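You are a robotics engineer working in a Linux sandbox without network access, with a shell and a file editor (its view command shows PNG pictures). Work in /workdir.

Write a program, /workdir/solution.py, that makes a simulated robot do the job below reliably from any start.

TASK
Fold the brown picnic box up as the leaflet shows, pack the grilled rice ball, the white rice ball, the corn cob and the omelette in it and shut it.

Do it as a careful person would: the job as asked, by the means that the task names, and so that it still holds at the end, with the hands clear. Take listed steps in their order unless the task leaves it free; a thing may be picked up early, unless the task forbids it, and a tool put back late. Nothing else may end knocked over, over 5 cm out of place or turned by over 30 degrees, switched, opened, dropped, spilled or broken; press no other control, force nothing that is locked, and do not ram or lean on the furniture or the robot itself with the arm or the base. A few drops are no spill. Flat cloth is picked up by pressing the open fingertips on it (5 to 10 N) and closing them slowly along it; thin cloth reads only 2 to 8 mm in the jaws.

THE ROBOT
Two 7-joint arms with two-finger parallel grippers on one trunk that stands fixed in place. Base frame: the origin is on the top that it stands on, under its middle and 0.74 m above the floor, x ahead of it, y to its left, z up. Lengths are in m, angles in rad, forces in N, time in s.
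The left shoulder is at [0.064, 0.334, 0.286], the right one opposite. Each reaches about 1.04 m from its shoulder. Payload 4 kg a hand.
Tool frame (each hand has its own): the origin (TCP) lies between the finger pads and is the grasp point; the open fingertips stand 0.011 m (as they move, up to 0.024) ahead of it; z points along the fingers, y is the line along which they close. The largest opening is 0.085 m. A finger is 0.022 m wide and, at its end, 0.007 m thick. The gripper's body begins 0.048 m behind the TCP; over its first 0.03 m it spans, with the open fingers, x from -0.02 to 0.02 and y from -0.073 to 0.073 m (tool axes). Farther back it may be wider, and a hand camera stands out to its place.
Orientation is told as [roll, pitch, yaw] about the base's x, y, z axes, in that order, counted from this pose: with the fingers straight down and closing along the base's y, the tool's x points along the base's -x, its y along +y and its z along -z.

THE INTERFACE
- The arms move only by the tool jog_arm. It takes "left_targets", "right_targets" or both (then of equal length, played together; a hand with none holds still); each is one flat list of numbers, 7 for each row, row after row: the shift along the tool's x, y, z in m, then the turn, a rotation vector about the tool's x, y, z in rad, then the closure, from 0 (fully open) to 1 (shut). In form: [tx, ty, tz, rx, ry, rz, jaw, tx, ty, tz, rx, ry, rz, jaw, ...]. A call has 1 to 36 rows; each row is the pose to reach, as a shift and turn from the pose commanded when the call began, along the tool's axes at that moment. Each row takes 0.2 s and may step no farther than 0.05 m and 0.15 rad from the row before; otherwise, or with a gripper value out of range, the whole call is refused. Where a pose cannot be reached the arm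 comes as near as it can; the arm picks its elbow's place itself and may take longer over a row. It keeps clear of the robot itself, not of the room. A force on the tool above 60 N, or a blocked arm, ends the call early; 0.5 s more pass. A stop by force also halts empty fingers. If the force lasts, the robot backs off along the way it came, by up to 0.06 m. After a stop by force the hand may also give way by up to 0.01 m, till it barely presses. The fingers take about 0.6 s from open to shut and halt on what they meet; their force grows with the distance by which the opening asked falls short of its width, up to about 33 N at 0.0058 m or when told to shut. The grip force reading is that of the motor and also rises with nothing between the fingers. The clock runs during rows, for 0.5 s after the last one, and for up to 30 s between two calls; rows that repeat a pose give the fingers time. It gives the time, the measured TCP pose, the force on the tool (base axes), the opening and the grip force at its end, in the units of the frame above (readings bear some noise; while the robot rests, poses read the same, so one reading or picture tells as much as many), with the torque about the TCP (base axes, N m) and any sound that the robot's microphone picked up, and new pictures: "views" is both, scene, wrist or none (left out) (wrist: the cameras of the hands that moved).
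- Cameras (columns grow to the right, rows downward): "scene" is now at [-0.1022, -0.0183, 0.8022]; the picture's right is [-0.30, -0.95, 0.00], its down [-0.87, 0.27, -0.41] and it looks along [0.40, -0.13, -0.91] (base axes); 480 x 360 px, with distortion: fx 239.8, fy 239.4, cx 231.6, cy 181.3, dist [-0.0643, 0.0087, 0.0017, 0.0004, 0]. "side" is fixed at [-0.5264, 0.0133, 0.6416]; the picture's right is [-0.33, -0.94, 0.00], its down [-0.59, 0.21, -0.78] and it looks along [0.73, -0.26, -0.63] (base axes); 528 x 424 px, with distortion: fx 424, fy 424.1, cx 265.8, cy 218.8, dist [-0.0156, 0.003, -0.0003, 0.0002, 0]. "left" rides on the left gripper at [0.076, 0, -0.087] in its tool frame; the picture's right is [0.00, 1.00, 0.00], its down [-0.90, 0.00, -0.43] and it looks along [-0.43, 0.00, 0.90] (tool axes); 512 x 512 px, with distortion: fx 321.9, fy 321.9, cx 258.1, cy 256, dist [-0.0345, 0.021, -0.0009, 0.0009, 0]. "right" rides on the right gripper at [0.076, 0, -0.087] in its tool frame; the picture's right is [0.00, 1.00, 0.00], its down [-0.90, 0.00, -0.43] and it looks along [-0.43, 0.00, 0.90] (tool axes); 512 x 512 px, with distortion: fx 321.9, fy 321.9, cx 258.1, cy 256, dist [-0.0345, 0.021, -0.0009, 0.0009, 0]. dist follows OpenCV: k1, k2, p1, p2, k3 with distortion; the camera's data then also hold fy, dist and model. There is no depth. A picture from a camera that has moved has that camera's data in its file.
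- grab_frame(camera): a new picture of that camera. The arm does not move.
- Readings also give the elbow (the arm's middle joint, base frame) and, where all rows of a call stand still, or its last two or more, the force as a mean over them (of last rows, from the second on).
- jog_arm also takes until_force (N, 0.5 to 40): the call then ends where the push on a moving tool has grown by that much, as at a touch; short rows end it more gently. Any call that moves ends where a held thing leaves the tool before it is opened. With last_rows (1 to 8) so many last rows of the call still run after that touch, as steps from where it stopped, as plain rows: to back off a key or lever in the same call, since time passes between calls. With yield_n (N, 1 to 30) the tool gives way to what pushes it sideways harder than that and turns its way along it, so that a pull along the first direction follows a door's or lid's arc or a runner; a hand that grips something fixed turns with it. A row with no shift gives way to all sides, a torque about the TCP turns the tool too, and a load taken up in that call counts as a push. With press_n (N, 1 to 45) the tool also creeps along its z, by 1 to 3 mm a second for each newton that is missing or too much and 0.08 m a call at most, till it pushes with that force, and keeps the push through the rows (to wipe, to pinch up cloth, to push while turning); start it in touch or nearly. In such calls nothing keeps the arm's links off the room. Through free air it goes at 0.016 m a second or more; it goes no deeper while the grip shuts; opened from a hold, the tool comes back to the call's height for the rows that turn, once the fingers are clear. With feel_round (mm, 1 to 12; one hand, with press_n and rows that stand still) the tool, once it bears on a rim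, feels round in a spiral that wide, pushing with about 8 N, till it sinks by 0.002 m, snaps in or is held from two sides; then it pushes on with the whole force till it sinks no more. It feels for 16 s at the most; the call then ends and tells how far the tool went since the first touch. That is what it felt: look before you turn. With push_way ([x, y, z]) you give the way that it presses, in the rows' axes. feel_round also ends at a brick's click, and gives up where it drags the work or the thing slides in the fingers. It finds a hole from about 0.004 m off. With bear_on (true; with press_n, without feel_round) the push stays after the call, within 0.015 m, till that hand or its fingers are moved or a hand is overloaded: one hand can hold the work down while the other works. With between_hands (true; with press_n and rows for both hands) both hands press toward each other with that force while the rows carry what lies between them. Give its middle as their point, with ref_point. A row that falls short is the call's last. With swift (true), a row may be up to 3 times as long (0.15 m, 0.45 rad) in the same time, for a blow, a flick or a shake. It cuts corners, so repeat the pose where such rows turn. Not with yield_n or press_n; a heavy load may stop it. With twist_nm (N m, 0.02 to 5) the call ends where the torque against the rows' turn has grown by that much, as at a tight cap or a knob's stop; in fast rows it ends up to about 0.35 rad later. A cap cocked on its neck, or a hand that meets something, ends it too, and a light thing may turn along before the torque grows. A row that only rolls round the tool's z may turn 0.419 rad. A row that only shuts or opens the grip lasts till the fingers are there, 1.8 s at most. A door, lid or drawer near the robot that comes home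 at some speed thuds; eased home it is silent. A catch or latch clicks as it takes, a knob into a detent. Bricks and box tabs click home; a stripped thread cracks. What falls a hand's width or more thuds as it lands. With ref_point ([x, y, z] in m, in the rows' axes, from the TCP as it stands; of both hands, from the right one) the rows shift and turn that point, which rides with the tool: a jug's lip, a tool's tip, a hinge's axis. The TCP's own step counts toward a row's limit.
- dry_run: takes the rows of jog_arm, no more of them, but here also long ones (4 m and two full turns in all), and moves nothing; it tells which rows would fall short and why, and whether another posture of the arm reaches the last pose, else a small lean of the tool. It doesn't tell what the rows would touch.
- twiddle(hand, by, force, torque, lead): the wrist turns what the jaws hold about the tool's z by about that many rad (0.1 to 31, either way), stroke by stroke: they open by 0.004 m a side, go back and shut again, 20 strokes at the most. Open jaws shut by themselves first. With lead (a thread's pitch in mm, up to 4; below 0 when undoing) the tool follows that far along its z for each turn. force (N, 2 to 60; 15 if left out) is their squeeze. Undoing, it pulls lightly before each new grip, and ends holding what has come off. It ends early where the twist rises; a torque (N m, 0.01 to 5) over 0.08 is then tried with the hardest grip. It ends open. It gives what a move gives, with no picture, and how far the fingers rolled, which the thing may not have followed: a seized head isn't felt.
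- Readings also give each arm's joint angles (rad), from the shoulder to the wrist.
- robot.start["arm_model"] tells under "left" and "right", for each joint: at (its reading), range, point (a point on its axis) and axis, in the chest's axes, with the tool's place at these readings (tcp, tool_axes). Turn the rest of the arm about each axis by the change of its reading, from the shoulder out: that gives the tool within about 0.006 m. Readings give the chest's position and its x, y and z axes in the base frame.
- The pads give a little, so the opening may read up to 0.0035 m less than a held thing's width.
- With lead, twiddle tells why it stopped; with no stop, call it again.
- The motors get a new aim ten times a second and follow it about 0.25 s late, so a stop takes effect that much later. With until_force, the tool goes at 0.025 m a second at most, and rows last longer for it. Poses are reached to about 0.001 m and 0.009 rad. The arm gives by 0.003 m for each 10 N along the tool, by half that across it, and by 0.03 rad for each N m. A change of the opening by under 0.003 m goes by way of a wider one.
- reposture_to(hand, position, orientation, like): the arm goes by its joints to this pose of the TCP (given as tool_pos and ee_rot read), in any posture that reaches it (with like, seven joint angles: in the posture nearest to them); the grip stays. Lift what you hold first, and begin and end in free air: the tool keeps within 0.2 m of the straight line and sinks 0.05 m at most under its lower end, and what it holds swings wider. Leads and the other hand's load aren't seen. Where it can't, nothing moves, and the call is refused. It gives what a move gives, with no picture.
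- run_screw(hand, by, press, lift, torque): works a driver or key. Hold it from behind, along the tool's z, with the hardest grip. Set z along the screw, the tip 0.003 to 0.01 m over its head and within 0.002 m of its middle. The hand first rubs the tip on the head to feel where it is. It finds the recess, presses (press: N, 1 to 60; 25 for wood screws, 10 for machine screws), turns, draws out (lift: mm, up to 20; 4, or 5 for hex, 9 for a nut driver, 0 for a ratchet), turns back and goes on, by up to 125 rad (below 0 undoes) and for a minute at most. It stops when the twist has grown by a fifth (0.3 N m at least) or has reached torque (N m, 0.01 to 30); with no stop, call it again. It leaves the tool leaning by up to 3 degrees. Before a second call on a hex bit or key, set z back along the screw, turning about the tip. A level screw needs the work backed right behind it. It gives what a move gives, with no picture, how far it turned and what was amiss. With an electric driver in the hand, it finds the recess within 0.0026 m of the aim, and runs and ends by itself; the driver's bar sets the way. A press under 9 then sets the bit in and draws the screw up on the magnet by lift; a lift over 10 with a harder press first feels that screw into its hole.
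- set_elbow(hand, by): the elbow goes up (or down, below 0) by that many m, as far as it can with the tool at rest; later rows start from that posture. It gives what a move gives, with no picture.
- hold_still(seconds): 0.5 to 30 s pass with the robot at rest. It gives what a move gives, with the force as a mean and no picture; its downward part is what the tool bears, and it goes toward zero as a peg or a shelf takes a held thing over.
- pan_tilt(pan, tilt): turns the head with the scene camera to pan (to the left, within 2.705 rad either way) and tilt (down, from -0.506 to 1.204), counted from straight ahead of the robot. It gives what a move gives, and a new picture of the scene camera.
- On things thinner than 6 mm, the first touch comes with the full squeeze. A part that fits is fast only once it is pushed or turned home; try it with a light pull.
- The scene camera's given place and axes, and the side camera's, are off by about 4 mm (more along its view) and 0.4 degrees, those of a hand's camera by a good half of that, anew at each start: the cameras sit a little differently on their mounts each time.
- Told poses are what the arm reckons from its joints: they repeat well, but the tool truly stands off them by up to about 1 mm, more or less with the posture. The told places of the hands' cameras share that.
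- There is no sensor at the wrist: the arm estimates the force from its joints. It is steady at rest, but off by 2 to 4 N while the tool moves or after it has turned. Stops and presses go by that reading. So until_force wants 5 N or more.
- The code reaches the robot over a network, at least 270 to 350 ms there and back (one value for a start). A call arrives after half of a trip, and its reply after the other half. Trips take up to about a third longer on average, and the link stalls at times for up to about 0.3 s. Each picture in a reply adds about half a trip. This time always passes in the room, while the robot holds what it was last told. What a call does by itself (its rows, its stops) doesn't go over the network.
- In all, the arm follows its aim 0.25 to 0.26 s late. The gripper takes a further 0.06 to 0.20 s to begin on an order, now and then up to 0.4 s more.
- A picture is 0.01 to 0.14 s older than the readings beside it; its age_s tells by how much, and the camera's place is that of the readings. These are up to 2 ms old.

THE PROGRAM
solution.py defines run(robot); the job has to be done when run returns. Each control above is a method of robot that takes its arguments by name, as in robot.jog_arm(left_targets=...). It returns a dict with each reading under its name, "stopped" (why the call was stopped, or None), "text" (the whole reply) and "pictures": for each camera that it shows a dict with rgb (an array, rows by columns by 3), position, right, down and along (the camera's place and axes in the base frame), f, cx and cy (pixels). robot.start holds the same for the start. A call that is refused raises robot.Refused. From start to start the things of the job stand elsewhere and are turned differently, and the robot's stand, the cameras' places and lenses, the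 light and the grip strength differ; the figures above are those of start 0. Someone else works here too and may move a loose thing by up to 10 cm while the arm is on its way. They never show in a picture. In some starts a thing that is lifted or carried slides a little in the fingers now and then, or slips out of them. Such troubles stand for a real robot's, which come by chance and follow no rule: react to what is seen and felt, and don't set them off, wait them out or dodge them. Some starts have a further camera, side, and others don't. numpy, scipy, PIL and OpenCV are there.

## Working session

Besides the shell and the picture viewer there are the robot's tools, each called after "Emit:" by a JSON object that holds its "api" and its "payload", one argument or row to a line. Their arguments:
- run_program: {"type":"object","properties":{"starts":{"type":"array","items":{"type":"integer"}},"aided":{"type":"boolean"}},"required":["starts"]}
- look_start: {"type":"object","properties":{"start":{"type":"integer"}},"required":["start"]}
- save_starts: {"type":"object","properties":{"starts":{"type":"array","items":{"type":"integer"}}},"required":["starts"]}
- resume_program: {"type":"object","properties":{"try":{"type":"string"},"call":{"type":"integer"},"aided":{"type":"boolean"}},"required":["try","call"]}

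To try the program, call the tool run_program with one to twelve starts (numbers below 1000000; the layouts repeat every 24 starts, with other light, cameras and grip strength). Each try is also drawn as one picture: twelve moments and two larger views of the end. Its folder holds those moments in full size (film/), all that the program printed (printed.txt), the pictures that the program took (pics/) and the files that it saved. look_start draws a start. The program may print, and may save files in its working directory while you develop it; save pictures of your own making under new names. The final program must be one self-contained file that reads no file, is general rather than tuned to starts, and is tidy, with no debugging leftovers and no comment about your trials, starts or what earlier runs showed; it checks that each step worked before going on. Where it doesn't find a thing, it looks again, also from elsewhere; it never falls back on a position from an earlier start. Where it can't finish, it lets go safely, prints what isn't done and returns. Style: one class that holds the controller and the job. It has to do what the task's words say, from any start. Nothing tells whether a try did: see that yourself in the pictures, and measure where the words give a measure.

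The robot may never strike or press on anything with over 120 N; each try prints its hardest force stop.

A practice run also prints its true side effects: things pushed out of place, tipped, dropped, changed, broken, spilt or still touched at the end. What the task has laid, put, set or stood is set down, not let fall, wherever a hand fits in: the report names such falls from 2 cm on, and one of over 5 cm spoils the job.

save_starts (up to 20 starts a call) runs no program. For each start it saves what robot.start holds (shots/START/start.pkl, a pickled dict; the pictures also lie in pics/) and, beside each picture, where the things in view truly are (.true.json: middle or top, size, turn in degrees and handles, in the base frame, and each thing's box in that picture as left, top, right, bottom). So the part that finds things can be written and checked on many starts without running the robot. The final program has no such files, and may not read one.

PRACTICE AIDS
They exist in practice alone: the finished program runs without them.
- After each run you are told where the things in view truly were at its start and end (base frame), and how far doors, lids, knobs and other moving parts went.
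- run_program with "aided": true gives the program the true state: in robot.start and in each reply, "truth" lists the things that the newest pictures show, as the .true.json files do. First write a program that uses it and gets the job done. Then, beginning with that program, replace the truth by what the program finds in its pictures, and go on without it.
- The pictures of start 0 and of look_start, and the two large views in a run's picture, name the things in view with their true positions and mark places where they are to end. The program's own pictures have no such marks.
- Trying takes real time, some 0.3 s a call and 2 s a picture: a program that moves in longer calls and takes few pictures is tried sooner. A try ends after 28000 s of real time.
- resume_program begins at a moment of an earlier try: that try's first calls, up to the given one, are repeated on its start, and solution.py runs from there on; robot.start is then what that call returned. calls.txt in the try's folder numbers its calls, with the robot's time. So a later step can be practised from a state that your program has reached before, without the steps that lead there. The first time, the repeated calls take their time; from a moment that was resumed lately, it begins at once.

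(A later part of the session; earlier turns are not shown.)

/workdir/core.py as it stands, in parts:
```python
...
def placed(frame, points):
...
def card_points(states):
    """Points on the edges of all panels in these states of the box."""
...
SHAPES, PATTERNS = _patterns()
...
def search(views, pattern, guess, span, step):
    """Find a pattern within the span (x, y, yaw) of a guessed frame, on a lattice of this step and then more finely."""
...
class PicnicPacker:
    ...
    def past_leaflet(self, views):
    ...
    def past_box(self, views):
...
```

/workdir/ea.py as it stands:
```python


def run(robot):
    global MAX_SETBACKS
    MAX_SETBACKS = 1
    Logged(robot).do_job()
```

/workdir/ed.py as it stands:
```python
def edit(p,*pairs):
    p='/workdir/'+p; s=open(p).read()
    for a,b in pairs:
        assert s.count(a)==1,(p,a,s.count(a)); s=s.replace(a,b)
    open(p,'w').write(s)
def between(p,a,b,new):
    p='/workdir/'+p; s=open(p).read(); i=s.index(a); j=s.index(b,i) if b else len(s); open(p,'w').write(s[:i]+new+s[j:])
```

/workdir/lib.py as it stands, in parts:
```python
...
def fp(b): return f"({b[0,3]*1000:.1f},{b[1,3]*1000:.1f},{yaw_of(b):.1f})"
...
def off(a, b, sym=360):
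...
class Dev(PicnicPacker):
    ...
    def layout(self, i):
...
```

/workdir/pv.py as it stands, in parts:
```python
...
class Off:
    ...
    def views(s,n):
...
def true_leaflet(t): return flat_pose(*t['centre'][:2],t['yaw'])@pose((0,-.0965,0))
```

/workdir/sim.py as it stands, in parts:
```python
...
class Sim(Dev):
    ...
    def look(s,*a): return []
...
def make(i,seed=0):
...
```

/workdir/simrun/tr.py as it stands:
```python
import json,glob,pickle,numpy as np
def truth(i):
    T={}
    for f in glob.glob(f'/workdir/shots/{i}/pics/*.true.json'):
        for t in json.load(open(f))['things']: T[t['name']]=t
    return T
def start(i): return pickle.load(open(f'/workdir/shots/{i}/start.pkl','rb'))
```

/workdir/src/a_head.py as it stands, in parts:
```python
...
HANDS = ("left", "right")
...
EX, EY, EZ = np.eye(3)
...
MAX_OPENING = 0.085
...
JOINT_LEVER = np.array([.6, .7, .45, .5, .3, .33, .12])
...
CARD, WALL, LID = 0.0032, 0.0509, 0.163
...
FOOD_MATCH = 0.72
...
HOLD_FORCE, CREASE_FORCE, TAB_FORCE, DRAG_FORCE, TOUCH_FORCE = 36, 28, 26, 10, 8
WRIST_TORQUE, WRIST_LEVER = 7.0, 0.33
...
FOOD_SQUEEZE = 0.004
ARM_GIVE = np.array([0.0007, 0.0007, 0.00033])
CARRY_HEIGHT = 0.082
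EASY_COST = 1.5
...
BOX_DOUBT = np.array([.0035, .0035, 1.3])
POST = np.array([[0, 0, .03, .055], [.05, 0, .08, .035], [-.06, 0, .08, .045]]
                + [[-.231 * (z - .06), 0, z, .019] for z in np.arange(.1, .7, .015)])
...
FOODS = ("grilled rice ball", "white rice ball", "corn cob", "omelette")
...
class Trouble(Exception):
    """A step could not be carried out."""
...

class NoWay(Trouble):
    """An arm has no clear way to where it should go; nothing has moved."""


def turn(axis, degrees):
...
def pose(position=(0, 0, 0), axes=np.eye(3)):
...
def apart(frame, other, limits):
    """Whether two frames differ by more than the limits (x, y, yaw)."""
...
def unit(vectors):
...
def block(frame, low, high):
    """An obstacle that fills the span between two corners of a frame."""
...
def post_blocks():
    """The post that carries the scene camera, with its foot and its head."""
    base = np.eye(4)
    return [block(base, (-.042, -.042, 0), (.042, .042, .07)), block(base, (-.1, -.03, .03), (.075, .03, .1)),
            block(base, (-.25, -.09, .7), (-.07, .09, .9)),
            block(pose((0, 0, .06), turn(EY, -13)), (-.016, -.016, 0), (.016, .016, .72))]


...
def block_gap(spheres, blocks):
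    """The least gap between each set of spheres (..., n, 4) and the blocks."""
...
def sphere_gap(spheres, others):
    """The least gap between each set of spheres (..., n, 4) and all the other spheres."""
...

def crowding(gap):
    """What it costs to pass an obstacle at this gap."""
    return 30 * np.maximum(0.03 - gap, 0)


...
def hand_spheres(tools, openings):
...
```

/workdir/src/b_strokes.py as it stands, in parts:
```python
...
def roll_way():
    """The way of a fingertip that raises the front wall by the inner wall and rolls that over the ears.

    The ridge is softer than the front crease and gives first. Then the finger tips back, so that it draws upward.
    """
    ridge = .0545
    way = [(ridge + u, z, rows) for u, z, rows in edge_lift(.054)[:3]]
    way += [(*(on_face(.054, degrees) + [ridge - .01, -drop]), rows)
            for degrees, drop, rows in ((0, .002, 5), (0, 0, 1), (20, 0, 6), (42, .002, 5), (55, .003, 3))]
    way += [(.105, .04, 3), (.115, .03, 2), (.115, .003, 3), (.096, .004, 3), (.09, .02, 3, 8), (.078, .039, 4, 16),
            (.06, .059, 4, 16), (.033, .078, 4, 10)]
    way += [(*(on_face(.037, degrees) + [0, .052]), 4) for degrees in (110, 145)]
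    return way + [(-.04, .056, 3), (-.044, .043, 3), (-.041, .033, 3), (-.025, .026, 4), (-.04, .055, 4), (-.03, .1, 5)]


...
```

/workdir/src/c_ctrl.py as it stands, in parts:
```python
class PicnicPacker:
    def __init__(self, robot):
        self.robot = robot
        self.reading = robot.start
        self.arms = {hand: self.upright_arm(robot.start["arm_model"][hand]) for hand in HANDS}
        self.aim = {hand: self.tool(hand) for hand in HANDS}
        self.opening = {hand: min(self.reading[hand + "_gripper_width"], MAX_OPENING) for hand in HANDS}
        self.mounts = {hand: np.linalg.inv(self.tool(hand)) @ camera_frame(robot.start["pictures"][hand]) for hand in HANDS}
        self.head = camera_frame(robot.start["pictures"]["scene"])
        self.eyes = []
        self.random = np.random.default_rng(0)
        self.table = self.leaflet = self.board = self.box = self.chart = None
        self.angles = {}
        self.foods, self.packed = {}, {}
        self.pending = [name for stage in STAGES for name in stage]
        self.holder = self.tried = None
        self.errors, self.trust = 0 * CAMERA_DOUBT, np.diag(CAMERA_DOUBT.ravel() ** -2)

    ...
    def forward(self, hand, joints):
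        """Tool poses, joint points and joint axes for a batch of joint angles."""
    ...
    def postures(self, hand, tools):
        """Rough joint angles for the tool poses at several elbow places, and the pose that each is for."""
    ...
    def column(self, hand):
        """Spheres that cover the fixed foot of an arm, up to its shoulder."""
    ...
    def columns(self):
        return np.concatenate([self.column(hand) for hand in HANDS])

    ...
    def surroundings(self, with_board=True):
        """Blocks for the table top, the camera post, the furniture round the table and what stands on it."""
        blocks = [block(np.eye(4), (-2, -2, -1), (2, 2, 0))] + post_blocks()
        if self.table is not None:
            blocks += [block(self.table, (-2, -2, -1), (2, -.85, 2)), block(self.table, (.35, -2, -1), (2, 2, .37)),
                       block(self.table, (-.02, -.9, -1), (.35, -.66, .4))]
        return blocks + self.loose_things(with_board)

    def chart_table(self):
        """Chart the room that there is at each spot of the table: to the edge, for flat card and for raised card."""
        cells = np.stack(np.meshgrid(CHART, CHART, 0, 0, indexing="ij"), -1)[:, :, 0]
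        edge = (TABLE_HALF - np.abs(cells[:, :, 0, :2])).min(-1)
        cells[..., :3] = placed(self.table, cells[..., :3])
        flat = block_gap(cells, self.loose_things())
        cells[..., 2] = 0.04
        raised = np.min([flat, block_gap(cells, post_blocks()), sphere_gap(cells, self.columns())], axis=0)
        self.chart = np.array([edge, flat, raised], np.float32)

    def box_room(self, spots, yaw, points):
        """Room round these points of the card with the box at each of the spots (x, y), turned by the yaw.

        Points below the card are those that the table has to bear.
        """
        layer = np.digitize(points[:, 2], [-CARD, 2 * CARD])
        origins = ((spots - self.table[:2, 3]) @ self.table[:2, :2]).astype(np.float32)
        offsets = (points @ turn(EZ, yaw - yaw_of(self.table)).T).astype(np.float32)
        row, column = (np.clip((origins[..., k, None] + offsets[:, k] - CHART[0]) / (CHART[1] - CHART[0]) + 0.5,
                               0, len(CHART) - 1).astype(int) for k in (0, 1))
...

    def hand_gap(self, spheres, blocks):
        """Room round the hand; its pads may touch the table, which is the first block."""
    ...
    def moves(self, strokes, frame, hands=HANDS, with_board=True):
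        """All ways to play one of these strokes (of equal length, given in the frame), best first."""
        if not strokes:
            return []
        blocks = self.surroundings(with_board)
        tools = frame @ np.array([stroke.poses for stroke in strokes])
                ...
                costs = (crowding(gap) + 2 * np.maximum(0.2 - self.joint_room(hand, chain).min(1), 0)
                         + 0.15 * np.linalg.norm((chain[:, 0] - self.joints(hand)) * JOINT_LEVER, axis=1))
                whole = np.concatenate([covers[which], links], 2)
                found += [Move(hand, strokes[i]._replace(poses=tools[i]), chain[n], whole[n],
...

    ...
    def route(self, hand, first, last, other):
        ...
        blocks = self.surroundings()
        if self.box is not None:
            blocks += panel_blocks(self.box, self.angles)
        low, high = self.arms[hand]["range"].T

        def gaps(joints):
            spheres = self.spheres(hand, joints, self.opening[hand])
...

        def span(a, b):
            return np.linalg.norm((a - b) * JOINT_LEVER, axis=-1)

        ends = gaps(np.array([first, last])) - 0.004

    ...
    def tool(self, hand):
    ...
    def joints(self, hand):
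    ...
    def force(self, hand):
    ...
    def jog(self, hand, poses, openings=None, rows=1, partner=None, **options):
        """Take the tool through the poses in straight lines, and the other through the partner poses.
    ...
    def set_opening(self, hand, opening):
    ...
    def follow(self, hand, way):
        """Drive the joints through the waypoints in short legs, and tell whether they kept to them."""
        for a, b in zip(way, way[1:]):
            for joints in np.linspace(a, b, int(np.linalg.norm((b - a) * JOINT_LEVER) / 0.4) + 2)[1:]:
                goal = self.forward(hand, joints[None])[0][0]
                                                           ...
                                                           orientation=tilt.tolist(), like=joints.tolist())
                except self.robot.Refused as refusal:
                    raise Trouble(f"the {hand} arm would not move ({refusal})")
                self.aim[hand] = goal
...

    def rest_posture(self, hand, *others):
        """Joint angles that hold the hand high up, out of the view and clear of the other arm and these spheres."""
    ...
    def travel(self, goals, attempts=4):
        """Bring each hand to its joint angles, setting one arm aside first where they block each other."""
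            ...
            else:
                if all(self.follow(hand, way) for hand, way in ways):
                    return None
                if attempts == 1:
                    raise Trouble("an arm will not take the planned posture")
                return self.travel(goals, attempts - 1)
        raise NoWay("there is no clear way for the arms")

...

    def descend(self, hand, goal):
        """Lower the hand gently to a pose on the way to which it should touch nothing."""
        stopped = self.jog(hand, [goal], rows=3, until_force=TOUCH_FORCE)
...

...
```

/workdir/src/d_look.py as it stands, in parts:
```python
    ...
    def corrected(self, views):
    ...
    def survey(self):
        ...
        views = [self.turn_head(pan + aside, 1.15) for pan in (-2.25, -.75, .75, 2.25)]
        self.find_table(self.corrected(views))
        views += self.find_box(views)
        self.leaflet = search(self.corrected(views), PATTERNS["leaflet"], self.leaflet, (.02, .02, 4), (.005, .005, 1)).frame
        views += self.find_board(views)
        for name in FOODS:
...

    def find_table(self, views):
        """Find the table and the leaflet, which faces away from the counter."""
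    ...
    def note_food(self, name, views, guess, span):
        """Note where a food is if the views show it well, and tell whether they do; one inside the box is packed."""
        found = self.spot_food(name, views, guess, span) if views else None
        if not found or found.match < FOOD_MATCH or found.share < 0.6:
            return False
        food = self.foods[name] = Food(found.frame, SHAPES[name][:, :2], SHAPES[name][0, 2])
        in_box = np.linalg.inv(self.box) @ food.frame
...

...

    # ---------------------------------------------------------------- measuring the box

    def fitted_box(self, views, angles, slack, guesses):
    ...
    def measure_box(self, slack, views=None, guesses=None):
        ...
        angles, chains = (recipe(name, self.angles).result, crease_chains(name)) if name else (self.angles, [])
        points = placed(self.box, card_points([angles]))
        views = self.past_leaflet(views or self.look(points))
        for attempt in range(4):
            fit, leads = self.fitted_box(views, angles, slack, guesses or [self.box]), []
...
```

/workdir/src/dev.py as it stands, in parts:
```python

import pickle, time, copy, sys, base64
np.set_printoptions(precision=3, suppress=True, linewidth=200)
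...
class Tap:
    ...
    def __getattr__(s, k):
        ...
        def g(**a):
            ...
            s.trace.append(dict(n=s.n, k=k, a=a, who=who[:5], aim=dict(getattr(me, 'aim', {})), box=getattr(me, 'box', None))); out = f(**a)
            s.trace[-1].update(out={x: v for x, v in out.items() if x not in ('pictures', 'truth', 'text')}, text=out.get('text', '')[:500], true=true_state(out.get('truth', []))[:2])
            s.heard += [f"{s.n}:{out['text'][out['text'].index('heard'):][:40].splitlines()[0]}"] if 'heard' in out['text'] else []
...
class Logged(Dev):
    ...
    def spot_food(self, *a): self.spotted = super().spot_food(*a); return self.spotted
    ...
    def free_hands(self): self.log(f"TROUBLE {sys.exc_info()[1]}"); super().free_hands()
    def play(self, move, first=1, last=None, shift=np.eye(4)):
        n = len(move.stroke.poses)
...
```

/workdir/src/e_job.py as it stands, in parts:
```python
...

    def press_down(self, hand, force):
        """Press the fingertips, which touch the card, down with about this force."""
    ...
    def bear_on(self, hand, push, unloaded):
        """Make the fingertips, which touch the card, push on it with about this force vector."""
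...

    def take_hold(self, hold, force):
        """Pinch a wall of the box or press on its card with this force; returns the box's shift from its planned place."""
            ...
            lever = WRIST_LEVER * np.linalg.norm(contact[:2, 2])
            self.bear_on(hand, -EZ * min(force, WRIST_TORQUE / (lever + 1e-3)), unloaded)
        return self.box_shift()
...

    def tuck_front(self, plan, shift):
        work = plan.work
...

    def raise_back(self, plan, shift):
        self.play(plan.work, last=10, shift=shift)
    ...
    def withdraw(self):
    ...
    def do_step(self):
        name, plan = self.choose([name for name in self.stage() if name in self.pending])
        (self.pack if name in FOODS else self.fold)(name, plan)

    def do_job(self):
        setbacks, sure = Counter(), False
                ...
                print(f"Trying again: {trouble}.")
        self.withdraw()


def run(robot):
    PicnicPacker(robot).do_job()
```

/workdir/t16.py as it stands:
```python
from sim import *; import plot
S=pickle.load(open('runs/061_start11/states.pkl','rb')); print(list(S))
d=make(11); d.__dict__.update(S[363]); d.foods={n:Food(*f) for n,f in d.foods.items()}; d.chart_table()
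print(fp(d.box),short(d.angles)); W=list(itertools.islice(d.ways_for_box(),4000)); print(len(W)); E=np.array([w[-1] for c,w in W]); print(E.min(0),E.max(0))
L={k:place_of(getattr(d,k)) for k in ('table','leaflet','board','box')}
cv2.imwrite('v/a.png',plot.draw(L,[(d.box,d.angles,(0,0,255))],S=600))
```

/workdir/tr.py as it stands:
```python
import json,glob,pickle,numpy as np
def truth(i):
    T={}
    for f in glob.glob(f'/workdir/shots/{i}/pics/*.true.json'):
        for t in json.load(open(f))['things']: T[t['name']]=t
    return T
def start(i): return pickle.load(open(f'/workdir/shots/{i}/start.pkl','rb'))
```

View /workdir/v/a.png

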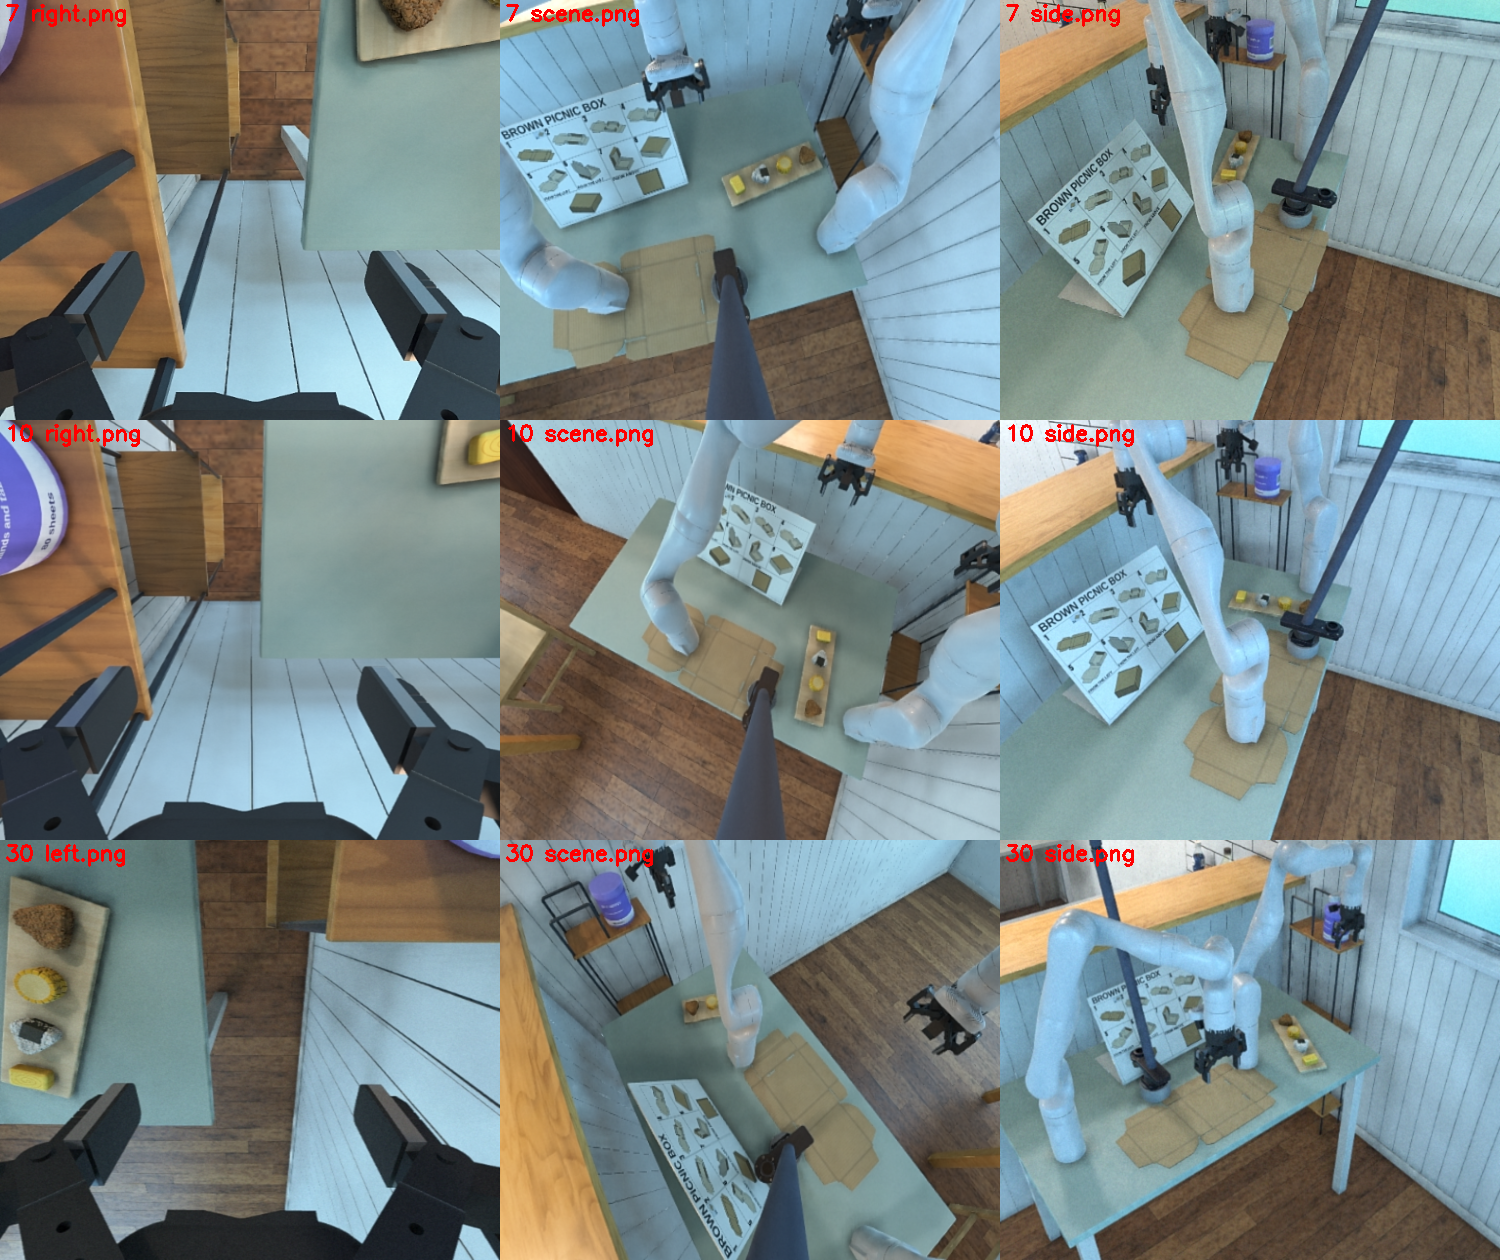

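```bash
cd /workdir && cp -r src src_061 && export OMP_NUM_THREADS=1 OPENBLAS_NUM_THREADS=1 && python3 - <<'E'
from ed import *
import re
edit('src/a_head.py',
("ARM_GIVE = np.array([0.0007, 0.0007, 0.00033])\n","# How far the tool (m/N) and each joint (rad/Nm) give, and how far the tool's aim may lead it.\nTOOL_GIVE, JOINT_GIVE, MAX_LEAD = 0.00028, 0.001, 0.033\n"),
("""POST = np.array([[0, 0, .03, .055], [.05, 0, .08, .035], [-.06, 0, .08, .045]]""",
"""# Spheres that cover the post of the scene camera; the first is its foot.
POST = np.array([[0, 0, .03, .052], [.05, 0, .08, .035], [-.06, 0, .08, .045]]"""),
('''class NoWay(Trouble):
    """An arm has no clear way to where it should go; nothing has moved."""''','''class NoWay(Amiss):
    """An arm has no clear way to where it should go."""'''),
('''    """The post that carries the scene camera, with its foot and its head."""
    base = np.eye(4)
    return [block(base, (-.042, -.042, 0), (.042, .042, .07)), block(base, (-.1, -.03, .03), (.075, .03, .1)),
            block(base, (-.25, -.09, .7), (-.07, .09, .9)),
''','''    """The post that carries the scene camera, with its bracket and its head."""
    return [block(np.eye(4), (-.1, -.03, .05), (.075, .03, .1)), block(np.eye(4), (-.25, -.09, .7), (-.07, .09, .9)),
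'''),
('''def crowding(gap):''','''def joint_span(first, last):
    """About how far the parts of an arm move between two postures."""
    return np.linalg.norm((first - last) * JOINT_LEVER, axis=-1)


def crowding(gap):'''))
edit('src/b_strokes.py',("(-.025, .026, 4)","(-.031, .028, 4)"))
edit('src/c_ctrl.py',
("        self.eyes = []\n","        self.eyes, self.spent = [], []\n"),
("return np.concatenate([self.column(hand) for hand in HANDS])","return np.concatenate([self.column(hand) for hand in HANDS] + [POST[:1]])"),
('''to the edge, for flat card and for raised card."""''','''to the edge, and for flat, raised and tall card."""'''),
('''        raised = np.min([flat, block_gap(cells, post_blocks()), sphere_gap(cells, self.columns())], axis=0)
        self.chart = np.array([edge, flat, raised], np.float32)''','''        raised = np.minimum(flat, sphere_gap(cells, self.columns()))
        cells[..., 2] = 0.08
        self.chart = np.array([edge, flat, raised, np.minimum(raised, block_gap(cells, post_blocks()))], np.float32)'''),
("[-CARD, 2 * CARD])","[-CARD, 2 * CARD, WALL + 2 * CARD])"),
('''                         + 0.15 * np.linalg.norm((chain[:, 0] - self.joints(hand)) * JOINT_LEVER, axis=1))
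''','''                         + 0.15 * joint_span(chain[:, 0], self.joints(hand))
                         + 0.7 * sum(joint_span(chain[:, 0], move.joints[0]) < 0.1
                                     for move in self.spent if move.hand == hand))
'''),
('''        """All ways to play one of these strokes (of equal length, given in the frame), best first."""''',
'''        """All ways to play one of these strokes (of equal length, given in the frame), best first.

        Moves like those spent since the last step was done count as worse.
        """'''),
('''        def span(a, b):
            return np.linalg.norm((a - b) * JOINT_LEVER, axis=-1)

''',''),
("int(np.linalg.norm((b - a) * JOINT_LEVER) / 0.4)","int(span(a, b) / 0.4)"),
('''                except self.robot.Refused as refusal:
                    raise Trouble(f"the {hand} arm would not move ({refusal})")''','''                except self.robot.Refused:
                    return False'''),
('''                if all(self.follow(hand, way) for hand, way in ways):
                    return None
                if attempts == 1:
                    raise Trouble("an arm will not take the planned posture")
''','''                astray = next((hand for hand, way in ways if not self.follow(hand, way)), None)
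                if astray is None:
                    return None
                if attempts == 1:
                    raise NoWay("an arm will not take the planned posture")
                if attempts == 2:
                    self.travel({astray: self.rest_posture(astray)}, 1)
'''),
('''    def descend(self, hand, goal):
        """Lower the hand gently to a pose on the way to which it should touch nothing."""''','''    def descend(self, hand, goal):
        """Move the hand gently to a pose on the way to which it should touch nothing."""'''),
('''    def play(self, move''','''    def back_out(self, hand):
        """Draw a hand that stands close to an obstacle away from it by the shortest straight way."""
        ways = [self.table[:3, :3] @ turn(EZ, bearing)[0] for bearing in range(0, 360, 45)] + [EZ]
        goals = np.array([pose(way * length) for length in np.arange(0, .3, .01) for way in ways]) @ self.tool(hand)
        nearest = np.argmax(self.hand_gap(hand_spheres(goals, self.opening[hand]), self.surroundings()) > 0.025)
        if nearest:
            self.descend(hand, goals[nearest])

    def press_down(self, hand, force, unloaded=0):
        """Make the fingertips, which touch the card, press straight down on it with about this force."""
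        tools, points, axes = self.forward(hand, self.joints(hand)[None])
        levers = np.cross(axes[0], tools[0, :3, 3] - points[0])
        give = TOOL_GIVE * np.eye(3) + JOINT_GIVE * levers.T @ levers
        for _ in range(4):
            excess = self.force(hand) - unloaded - force * EZ
            lead = self.aim[hand][:3, 3] - self.tool(hand)[:3, 3]
            wanted = lead + 0.9 * give @ excess
            step = unit(wanted) * min(np.linalg.norm(wanted), MAX_LEAD) - lead
            if np.linalg.norm(excess) < 3.5 or np.linalg.norm(step) < 0.001:
                return
            if self.jog(hand, [pose(step) @ self.aim[hand]] * 2, rows=2):
                raise Trouble(f"the {hand} hand could not press down")

    def play(self, move'''))
s=open('src/c_ctrl.py').read(); s=re.sub(r'(?<![_\w])span\(','joint_span(',s); open('src/c_ctrl.py','w').write(s)
between('src/e_job.py','    def press_down','    def take_hold','')
edit('src/e_job.py',
("self.bear_on(hand, -EZ * min(force, WRIST_TORQUE / (lever + 1e-3)), unloaded)","self.press_down(hand, min(force, WRIST_TORQUE / (lever + 1e-3)), unloaded)"),
("        (self.pack if name in FOODS else self.fold)(name, plan)\n","        (self.pack if name in FOODS else self.fold)(name, plan)\n        self.spent.clear()\n"))
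between('src/e_job.py','    def tuck_front','    def raise_back','''    def pinch(self, move, key, shift):
        """Play one leg of a stroke that has springy card between the fingers; returns the width between them."""
        try:
            self.play(move, key, key + 1, shift)
        except Trouble as trouble:
            # When the card gives way between the fingers, the robot takes that for a lost grip.
            if "left the tool" not in str(trouble):
                raise
            self.play(move, key, key + 1, shift)
        return self.reading[move.hand + "_gripper_width"]

    def tuck_front(self, plan, shift):
        work = plan.work
        self.play(work, last=5, shift=shift)
        caught = any(self.pinch(work, key, shift) > .036 and self.reading[work.hand + "_grip_force"] > 18
                     for key in range(5, 9))
        if caught or all(self.pinch(work, key, shift) > .015 for key in (9, 9, 8, 9, 9)):
            self.set_opening(work.hand, MAX_OPENING)
            raise Trouble("the inner wall is caught across the fingers")
        self.pinch(work, 10, shift)
        self.play(work, first=11, last=-1, shift=shift)
        self.press_down(work.hand, TAB_FORCE)
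        self.play(work, first=-1, shift=shift)

''')
edit('src/d_look.py',
('''        self.find_table(self.corrected(views))
''','''        self.find_table(self.corrected(views))
        for hand in HANDS:
            self.back_out(hand)
'''),
("        if self.table is not None:\n            self.withdraw()","        if self.box is not None:\n            self.withdraw()"),
('''        found = self.spot_food(name, views, guess, span) if views else None
        if not found or found.match < FOOD_MATCH or found.share < 0.6:
            return False
''','''        if not views:
            return False
        found = self.spot_food(name, views, guess, span)
        rigour = 1 if apart(guess, found.frame, (.006, .006, 180)) else 0.7
        if found.match < rigour * FOOD_MATCH or found.share < rigour * 0.6:
            return False
'''))
for f in ('c_ctrl','e_job'):
    s=open(f'src/{f}.py').read(); open(f'src/{f}.py','w').write(s.replace('descend(','ease_to('))
edit('src/dev.py',("text=out.get('text', '')[:500]","text=' | '.join(l for l in out.get('text', '').splitlines() if not re.match(r'(left_|right_|chest|head|clock)', l))[:900]"),("import pickle, time,","import re, pickle, time,"))
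edit('src/e_job.py',('''        self.withdraw()


def run''','''        if self.box is not None:
            self.withdraw()


def run'''))
E
./mk ea.py && cat pv.py | head -40 && python3 t16.py
```

```text
from lib import *; from lk import *
class Off:
    def __init__(s,run):
        s.D=load(run); s.R=s.D['record']; st=dict(s.D['start']); st['pictures']={c:s.R[0]['views'][0]['pic'] for c in CAMERAS}
        s.d=PicnicPacker(type('R',(),{'start':st})()); s.i=int(run.split('start')[1])%24
    def views(s,n):
        d=s.d; return [make_view(v['name'],{**v['pic'],'rgb':rgb(v)},np.concatenate([d.spheres(h,v['joints'][h][None],v['opening'][h])[0] for h in HANDS]+[d.columns(),POST])) for v in s.R[n]['views']]
    def nominal(s,n): return {k:v for k,v in s.R[n]['angles'].items() if abs(v)>3}
def colour(v):
    l,w,g,c=v.shades.transpose(2,0,1); m=l-g/3; return np.clip(np.exp(np.dstack([m+w/2,m+g,m-w/2]))-8,0,255)*(.6+.4*c[...,None])
def overlay(v,box,angles,k=1):
    im=cv2.resize(colour(v).astype(np.uint8),None,fx=k,fy=k,interpolation=cv2.INTER_CUBIC); e=card_edges(v,box_frames(box,angles))
    for p,m in zip(e.places,matched(e)): cv2.circle(im,tuple((((p+.5)*k-.5)*16).round().astype(int).tolist()),20,(int(255*(1-m)),int(255*m),0),-1,cv2.LINE_AA,4)
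    return im
RUNS=['051_start5','051_start13','051_start18','055_start2','055_start9']
from tr import start,truth
def shot(i):
    st=start(i); d=PicnicPacker(type('R',(),{'start':st})())
    sp=np.concatenate([d.present_spheres(h) for h in HANDS]+[d.columns(),POST])
    return d,[make_view(c,st['pictures'][c],sp) for c in CAMERAS]
def feat(v,ref):
    s=v.shades[...,:3]-ref; return [np.clip(128+s[...,0]*130,0,255),np.clip(70+s[...,1]*170,0,255),np.clip(128+s[...,2]*600,0,255)]

def draw(v,items,k=1):
    im=cv2.resize(colour(v).astype(np.uint8),None,fx=k,fy=k,interpolation=cv2.INTER_CUBIC)
    for pat,fr in items:
        c,sh=contrasts(v,pat,fr[None])
        for p,m,s in zip(pixels(v,placed(fr,pat.pairs.mean(1))),c[0],sh[0]):
            if s: cv2.circle(im,tuple((((p+.5)*k-.5)*16).round().astype(int).tolist()),24,(int(255*min(1,1-m)),int(255*max(m,0)),0),-1,cv2.LINE_AA,4)
    return im
def miss(a,b,sym=360):
    e=place_of(np.linalg.inv(b)@a); return np.array([e[0]*1000,e[1]*1000,(e[2]+sym/2)%sym-sym/2]).round(1)
def true_leaflet(t): return flat_pose(*t['centre'][:2],t['yaw'])@pose((0,-.0965,0))
[44, 57, 80, 110, 139, 155, 172, 196, 216, 262, 281, 307, 342, 363, 395, 417]
(33.9,171.2,-20.3) lbe=90 lfe=89 ls=90 rbe=90 rfe=89 rs=90
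157
[  0.006   0.143 -20.336] [ 0.132  0.185 23.664]
```

```bash
cd /workdir && export OMP_NUM_THREADS=1 OPENBLAS_NUM_THREADS=1 && cat > t19.py <<'E'
from pv import *
import sys
for run in sys.argv[1:]:
    O=Off(run); d=O.d; out=[]; t=time.time(); n0=0
    for n,r in enumerate(O.R):
        if r['what']=='food' or r['before']['board'] is None: continue
        d.__dict__.update(r['after']); d.leaflet=r['before']['leaflet']; d.board=r['before']['board']; V=d.corrected(O.views(n)[:1]); n0+=1
        s=''
        for name,seen in (('leaflet',V),('board',d.past_box(d.past_leaflet(V)))):
            k=getattr(d,name)
            near=search(seen,PATTERNS[name],k,(.004,.004,1),(.004,.004,1)); wide=search(seen,PATTERNS[name],k,(.11,.11,28),(.022,.022,7))
            if apart(k,wide.frame,(.015,.015,5)): s+=f" {name} near {near.match:.2f}/{near.share:.2f} wide {wide.match:.2f}/{wide.share:.2f} {off(wide.frame,k)}"
            else: out.append((name=='board',near.match,near.share))
        if s: print(run,n,s)
    out=np.array(out); print(run,n0,'t',round((time.time()-t)/n0,2),[np.percentile(out[out[:,0]==b,1:],(0,50),axis=0).round(2).tolist() for b in (0,1) if (out[:,0]==b).any()])
E
(python3 t19.py 061_start0 061_start3 061_start11 056_start1 > v/o1.txt &  python3 t19.py 061_start6 061_start22 056_start12 061_start7 > v/o2.txt; wait); cat v/o1.txt v/o2.txt | awk '{ if ($3=="board" && $7+0<0.45) next; print }' | cut -c1-170 | head -80
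```

```text
061_start0 11  leaflet near 0.88/0.08 wide 0.79/0.12 (-7,61,21.7) board near 0.00/0.00 wide 0.00/0.00 (-131,-131,-34.8)
061_start0 12  leaflet near 0.00/0.00 wide 0.93/0.01 (12,54,19.7) board near 0.00/0.00 wide 0.00/0.00 (-131,-131,-34.8)
061_start0 13  leaflet near 0.90/0.08 wide 0.81/0.12 (-7,54,19.5) board near 0.00/0.00 wide 0.00/0.00 (-131,-131,-34.8)
061_start0 14  leaflet near 0.90/0.08 wide 0.79/0.12 (-5,53,20.3) board near 0.00/0.00 wide 0.00/0.00 (-131,-131,-34.8)
061_start0 15  leaflet near 0.91/0.08 wide 0.81/0.12 (-7,58,20.8) board near 0.00/0.00 wide 0.00/0.00 (-131,-131,-34.8)
061_start0 16  leaflet near 0.90/0.08 wide 0.80/0.12 (-7,56,19.9) board near 0.00/0.00 wide 0.00/0.00 (-131,-131,-34.8)
061_start0 17  leaflet near 0.91/0.08 wide 0.78/0.12 (-5,52,20.3) board near 0.00/0.00 wide 0.00/0.00 (-131,-131,-34.8)
061_start0 18  leaflet near 0.90/0.08 wide 0.81/0.12 (-7,56,19.9) board near 0.00/0.00 wide 0.00/0.00 (-131,-131,-34.8)
061_start0 19  leaflet near 0.91/0.08 wide 0.82/0.12 (-7,56,20.1) board near 0.00/0.00 wide 0.00/0.00 (-131,-131,-34.8)
061_start0 20  leaflet near 0.90/0.08 wide 0.80/0.12 (-7,56,20.3) board near 0.00/0.00 wide 0.00/0.00 (-131,-131,-34.8)
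061_start0 21  leaflet near 0.91/0.08 wide 0.81/0.12 (-7,54,19.5) board near 0.00/0.00 wide 0.00/0.00 (-131,-131,-34.8)
061_start0 22  leaflet near 0.89/0.08 wide 0.79/0.12 (-7,56,20.3) board near 0.00/0.00 wide 0.00/0.00 (-131,-131,-34.8)
061_start0 23  leaflet near 0.92/0.03 wide 0.26/0.21 (-97,-131,34.8) board near 0.00/0.00 wide 0.00/0.00 (-131,-131,-34.8)
061_start0 24  leaflet near 0.89/0.08 wide 0.79/0.12 (-7,57,20.6) board near 0.00/0.00 wide 0.00/0.00 (-131,-131,-34.8)
061_start0 25  leaflet near 0.92/0.08 wide 0.81/0.12 (-7,56,20.6) board near 0.00/0.00 wide 0.00/0.00 (-131,-131,-34.8)
061_start0 26  leaflet near 0.91/0.08 wide 0.80/0.12 (-8,60,21.2) board near 0.00/0.00 wide 0.00/0.00 (-131,-131,-34.8)
061_start0 27  leaflet near 0.90/0.08 wide 0.79/0.12 (-8,57,20.3) board near 0.00/0.00 wide 0.00/0.00 (-131,-131,-34.8)
061_start0 28  leaflet near 0.89/0.08 wide 0.80/0.12 (-8,65,22.1) board near 0.00/0.00 wide 0.00/0.00 (-131,-131,-34.8)
061_start0 44  leaflet near 0.00/0.00 wide 0.54/0.05 (-63,-129,29.1) board near 0.75/0.28 wide 0.74/0.28 (-3,-30,-1.8)
061_start0 52  leaflet near 0.52/0.34 wide 0.58/0.32 (61,8,2.0) board near 0.75/0.11 wide 0.75/0.11 (-3,66,0.0)
061_start0 55  leaflet near 0.00/0.00 wide 0.58/0.18 (-83,-128,34.8) board near 0.00/0.00 wide 0.00/0.00 (-131,-131,-34.8)
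061_start0 58  leaflet near 0.00/0.00 wide 0.66/0.12 (-81,-130,33.9) board near 0.00/0.00 wide 0.00/0.00 (-131,-131,-34.8)
061_start0 60  leaflet near 0.27/0.01 wide 0.52/0.22 (-85,-129,34.8) board near 0.00/0.00 wide 0.00/0.00 (-131,-131,-34.8)
061_start0 45 t 0.16 [[[0.44, 0.11], [0.65, 0.43]], [[0.58, 0.2], [0.73, 0.81]]]
061_start3 16  leaflet near 0.64/0.10 wide 0.71/0.09 (127,-35,-10.9)
061_start3 17  leaflet near 0.83/0.05 wide 0.42/0.23 (-10,14,-28.9)
061_start3 27  board near 0.76/0.39 wide 0.78/0.38 (-0,65,0.2)
061_start3 32  leaflet near 0.47/0.51 wide 0.49/0.56 (21,-12,4.2)
061_start3 33  board near 0.79/0.31 wide 0.79/0.31 (1,-24,0.0)
061_start3 34  board near 0.79/0.14 wide 0.79/0.14 (1,36,0.2)
061_start3 35  leaflet near 0.00/0.00 wide 0.00/0.00 (-131,-131,-34.8)
061_start3 71  board near 0.77/0.31 wide 0.76/0.31 (1,57,1.1)
061_start3 66 t 0.15 [[[0.35, 0.28], [0.52, 0.61]], [[0.72, 0.14], [0.77, 0.62]]]
061_start11 11  leaflet near 0.46/0.12 wide 0.58/0.18 (-41,-58,-16.0)
061_start11 12  leaflet near 0.69/0.04 wide 0.24/0.37 (129,-41,-23.8)
061_start11 13  leaflet near 0.76/0.12 wide 0.28/0.35 (-125,8,-1.8) board near 0.80/0.18 wide 0.69/0.20 (12,-2,-5.5)
061_start11 14  leaflet near 0.64/0.13 wide 0.42/0.31 (-10,14,-28.9)
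061_start11 15  leaflet near 0.42/0.62 wide 0.45/0.62 (-9,15,-0.2)
061_start11 18  leaflet near 0.59/0.56 wide 0.60/0.57 (4,-15,-1.8)
061_start11 21  leaflet near 0.00/0.00 wide 0.00/0.00 (-131,-131,-34.8) board near 0.08/0.02 wide 0.03/0.30 (-74,-129,-13.3)
061_start11 24  leaflet near 0.48/0.59 wide 0.58/0.57 (5,-27,-2.8)
061_start11 27  leaflet near 0.46/0.63 wide 0.58/0.54 (5,-24,-2.0)
061_start11 28  leaflet near 0.46/0.59 wide 0.52/0.54 (5,-23,-1.8)
061_start11 31  leaflet near 0.18/0.34 wide 0.28/0.53 (-3,8,-28.2)
061_start11 32  leaflet near 0.12/0.35 wide 0.26/0.59 (125,-66,-25.4)
061_start11 33  leaflet near 0.00/0.00 wide 0.13/0.11 (129,-94,-30.8)
061_start11 35  leaflet near 0.00/0.00 wide 0.00/0.00 (-131,-131,-34.8)
061_start11 31 t 0.14 [[[0.42, 0.52], [0.55, 0.61]], [[0.76, 0.26], [0.8, 1.0]]]
061_start6 36 t 0.15 [[[0.57, 0.41], [0.66, 0.52]], [[0.74, 0.3], [0.75, 0.41]]]
061_start22 6  board near 0.70/0.56 wide 0.69/0.57 (-0,23,1.5)
061_start22 7  board near 0.69/0.64 wide 0.69/0.66 (1,17,1.3)
061_start22 9  board near 0.54/0.08 wide 0.56/0.08 (-2,56,2.8)
061_start22 11  board near 0.70/0.41 wide 0.70/0.41 (0,-33,0.9)
061_start22 17  board near 0.70/0.68 wide 0.71/0.69 (0,17,-0.9)
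061_start22 21  leaflet near 0.00/0.00 wide 0.35/0.12 (-16,-131,-29.1) board near 0.00/0.00 wide 0.39/0.07 (98,-49,-33.2)
061_start22 24  board near 0.68/0.30 wide 0.66/0.32 (-2,-39,-2.4)
061_start22 28  board near 0.65/0.43 wide 0.66/0.44 (1,-34,0.4)
061_start22 34  board near 0.67/0.41 wide 0.63/0.44 (1,92,2.2)
061_start22 35  board near 0.56/0.08 wide 0.62/0.08 (-0,77,2.8)
061_start22 47  leaflet near 0.00/0.00 wide 0.69/0.12 (-4,-27,-17.7) board near 0.65/0.04 wide 0.77/0.07 (-12,107,7.7)
061_start22 51  leaflet near 0.00/0.00 wide 0.56/0.06 (-53,-127,-24.3) board near 0.00/0.00 wide 0.46/0.07 (-131,67,-22.5)
061_start22 59  leaflet near 0.00/0.00 wide 0.46/0.13 (-63,-129,-23.8) board near 0.00/0.00 wide 0.55/0.04 (-106,105,-17.1)
061_start22 63  leaflet near 0.14/0.01 wide 0.65/0.23 (95,-72,16.0) board near 0.65/0.06 wide 0.81/0.11 (56,96,-5.2)
061_start22 67  leaflet near 0.00/0.00 wide 0.60/0.17 (91,-67,-30.8) board near 0.66/0.04 wide 0.77/0.04 (1,-34,6.8)
061_start22 42 t 0.18 [[[0.56, 0.24], [0.62, 0.6]], [[0.63, 0.2], [0.7, 0.47]]]Traceback (most recent call last):
  File "/workdir/t19.py", line 4, in <module>
    O=Off(run); d=O.d; out=[]; t=time.time(); n0=0
  File "/workdir/pv.py", line 4, in __init__
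    s.D=load(run); s.R=s.D['record']; st=dict(s.D['start']); st['pictures']={c:s.R[0]['views'][0]['pic'] for c in CAMERAS}
        ~~~~^^^^^
  File "/workdir/lk.py", line 4, in load
    D=pickle.load(open(glob.glob(f'/workdir/runs/{run}/looks.pkl')[0],'rb'))
                       ~~~~~~~~~~~~~~~~~~~~~~~~~~~~~~~~~~~~~~~~~~~^^^
IndexError: list index out of range
Traceback (most recent call last):
  File "/workdir/t19.py", line 4, in <module>
    O=Off(run); d=O.d; out=[]; t=time.time(); n0=0
  File "/workdir/pv.py", line 4, in __init__
    s.D=load(run); s.R=s.D['record']; st=dict(s.D['start']); st['pictures']={c:s.R[0]['views'][0]['pic'] for c in CAMERAS}
        ~~~~^^^^^
  File "/workdir/lk.py", line 4, in load
    D=pickle.load(open(glob.glob(f'/workdir/runs/{run}/looks.pkl')[0],'rb'))
                       ~~~~~~~~~~~~~~~~~~~~~~~~~~~~~~~~~~~~~~~~~~~^^^
IndexError: list index out of range
```

```bash
cd /workdir && grep -H "leaflet(" runs/061*/log.txt runs/056*/log.txt | sed 's/table.*leaflet/leaflet/; s/board([^)]*)//' | cut -c1-150; python3 - <<'E'
import sys; sys.path.insert(0,'/workdir')
from pv import *
O=Off('061_start11'); last=None
for n,r in enumerate(O.R):
    t=r['T'].get('leaflet')
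    if t:
        s=fp(true_leaflet(t))
        if s!=last: print(n,r['views'][0]['call'],s, fp(r['after']['leaflet']))
        last=s
print(fp(true_leaflet(truth(11)['leaflet'])))
E
```

```text
runs/061_start0/log.txt:#16   leaflet(232.4,4.6,-49.7)  errs (-0,6,-1.7) (-1,-0,-0.3)
runs/061_start0/log.txt:#489   leaflet(232.6,5.4,-49.8)  errs (-1,7,-1.8) (-1,-1,-0.6)
runs/061_start11/log.txt:#44   leaflet(252.5,268.6,-96.9)  errs (-3,-3,1.1) (-0,-2,-0.1)
runs/061_start11/log.txt:#262   leaflet(263.5,268.1,-96.0)  errs (-4,8,2.0) (0,2,-0.1)
runs/061_start11/log.txt:#395   leaflet(255.6,264.1,-97.4)  errs (1,0,0.6) (-0,0,-0.1)
runs/061_start11/log.txt:#417   leaflet(254.8,264.6,-97.4)  errs (1,-1,0.6) (0,1,-0.1)
runs/061_start22/log.txt:#19   leaflet(217.2,-14.9,-48.3)  errs (-0,5,-1.3) (1,0,0.1)
runs/061_start22/log.txt:#247   leaflet(219.1,-13.7,-48.9)  errs (0,8,-1.9) (1,-1,0.1)
runs/061_start22/log.txt:#489   leaflet(219.1,-14.4,-48.6)  errs (1,7,-1.6) (0,1,-0.2)
runs/061_start22/log.txt:#520   leaflet(218.5,-13.8,-48.7)  errs (-0,7,-1.7) (1,-1,-0.3)
runs/061_start22/log.txt:#567   leaflet(218.7,-13.7,-48.5)  errs (-0,7,-1.5) (-0,1,0.1)
runs/061_start22/log.txt:#598   leaflet(217.6,-13.5,-48.5)  errs (-1,7,-1.5) (1,-0,-0.3)
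runs/061_start22/log.txt:#631   leaflet(218.6,-14.3,-48.5)  errs (0,7,-1.5) (-0,-1,0.1)
runs/061_start3/log.txt:#21   leaflet(328.9,243.9,-98.2)  errs (-3,5,0.8) (1,2,-0.1)
runs/061_start3/log.txt:#380   leaflet(328.2,244.2,-98.1)  errs (-3,4,0.9) (-1,2,0.1)
runs/061_start6/log.txt:#22   leaflet(-114.6,134.9,92.8)   (-1,-1,-0.6)
runs/061_start6/log.txt:#287   leaflet(-113.9,134.4,92.6)   (-0,-1,-0.2)
runs/056_start1/log.txt:#17   leaflet(283.1,11.8,-44.5)  errs (-3,5,-1.5) (-0,1,0.2)
runs/056_start12/log.txt:#19   leaflet(318.1,11.5,-49.1)  errs (-1,6,-2.1) (1,2,-0.7)
runs/056_start4/log.txt:#18   leaflet(437.3,-204.3,-43.0)  errs (0,-1,-1.0) (-1,0,0.2)
runs/056_start4/log.txt:#225   leaflet(441.1,-201.6,-44.2)  errs (1,4,-2.2) (-1,-1,-0.1)
0 1 (255.4,265.4,-98.0) (619.7,-118.3,-91.8)
(315.7,255.9,-81.0)
```

```bash
cd /workdir && export OMP_NUM_THREADS=1 OPENBLAS_NUM_THREADS=1 && python3 - <<'E'
from ed import *
edit('src/d_look.py',
('''    # ---------------------------------------------------------------- measuring the box
''','''    def watch(self, views):
        """See that the leaflet and the board still stand where they stood, as far as the views show them."""
        for name, seen in (("leaflet", views), ("board", self.past_box(self.past_leaflet(views)))):
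            near, wide = (search(self.corrected(seen), PATTERNS[name], getattr(self, name), span, np.divide(span, steps))
                          for span, steps in (((.004, .004, 1), 1), ((.11, .11, 30), 5)))
            if near.share > 0.25 and wide.share > 0.35 and wide.match > max(near.match + 0.22, 0.45):
                setattr(self, name, wide.frame)
                raise Trouble(f"the {name} has been moved")

    # ---------------------------------------------------------------- measuring the box
'''),
('''        points = placed(self.box, card_points([angles]))
        views = self.past_leaflet(views or self.look(points))
''','''        if views is None:
            views = self.look(placed(self.box, card_points([angles])))
            self.watch(views[:1])
        views = self.past_leaflet(views)
'''))
E
./mk ea.py && (timeout 500 python3 sim.py '[7]' > v/o1.txt 2>&1 & timeout 500 python3 sim.py '[14]' > v/o2.txt 2>&1; wait); cat v/o1.txt v/o2.txt; python3 - <<'E'
import sys; sys.path.insert(0,'/workdir')
from sim import *
for i in (7,10,11,17,30,39,0):
    d=make(i); d.layout(i); d.board=None
    for h in HANDS:
        a=d.tool(h); d.back_out(h); print(i,h,(d.table[:3,:3].T@(d.tool(h)-a)[:3,3]).round(3),end='; ')
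    print()
E
```

```text
7 > rs:r0.7 > ls:l1.6 lbe:l0.9 > rbe:l0.6 rfe:l0.4 lfe:l1.4 > inne:l1.3 fron:l0.8 > rw:l1.1 flap:l1.4 > > lw:l2.7 > back:l0.5 wrb:l1.4 cc:l1.3 > omel:l0.8 grb:l1.3 lid:l1.4 | calls 401 t 201
14 > rs:r1.1 > ls:l1.9 lfe:l1.2 > rfe:l0.2 lbe:r0.3 rbe:l0.9 > inne:l0.4 fron:l0.1 rw:r0.4 > flap:r0.4 lw:r1.5 back:r0.9 > cc:r0.5 grb:r0.8 wrb:r0.9 omel:l0.9 lid:l1.2 | calls 332 t 212
7 left [0. 0. 0.]; 7 right [-0.    0.11 -0.  ]; 
10 left [0. 0. 0.]; 10 right [-0.    0.06 -0.  ]; 
11 left [-0.    0.    0.07]; 11 right [-0.007  0.007 -0.   ]; 
17 left [-0.    0.    0.03]; 17 right [0. 0. 0.]; 
30 left [0.   0.   0.06]; 30 right [0. 0. 0.]; 
39 left [-0.021 -0.021 -0.   ]; 39 right [0. 0. 0.]; 
0 left [0. 0. 0.]; 0 right [0. 0. 0.]; 
```

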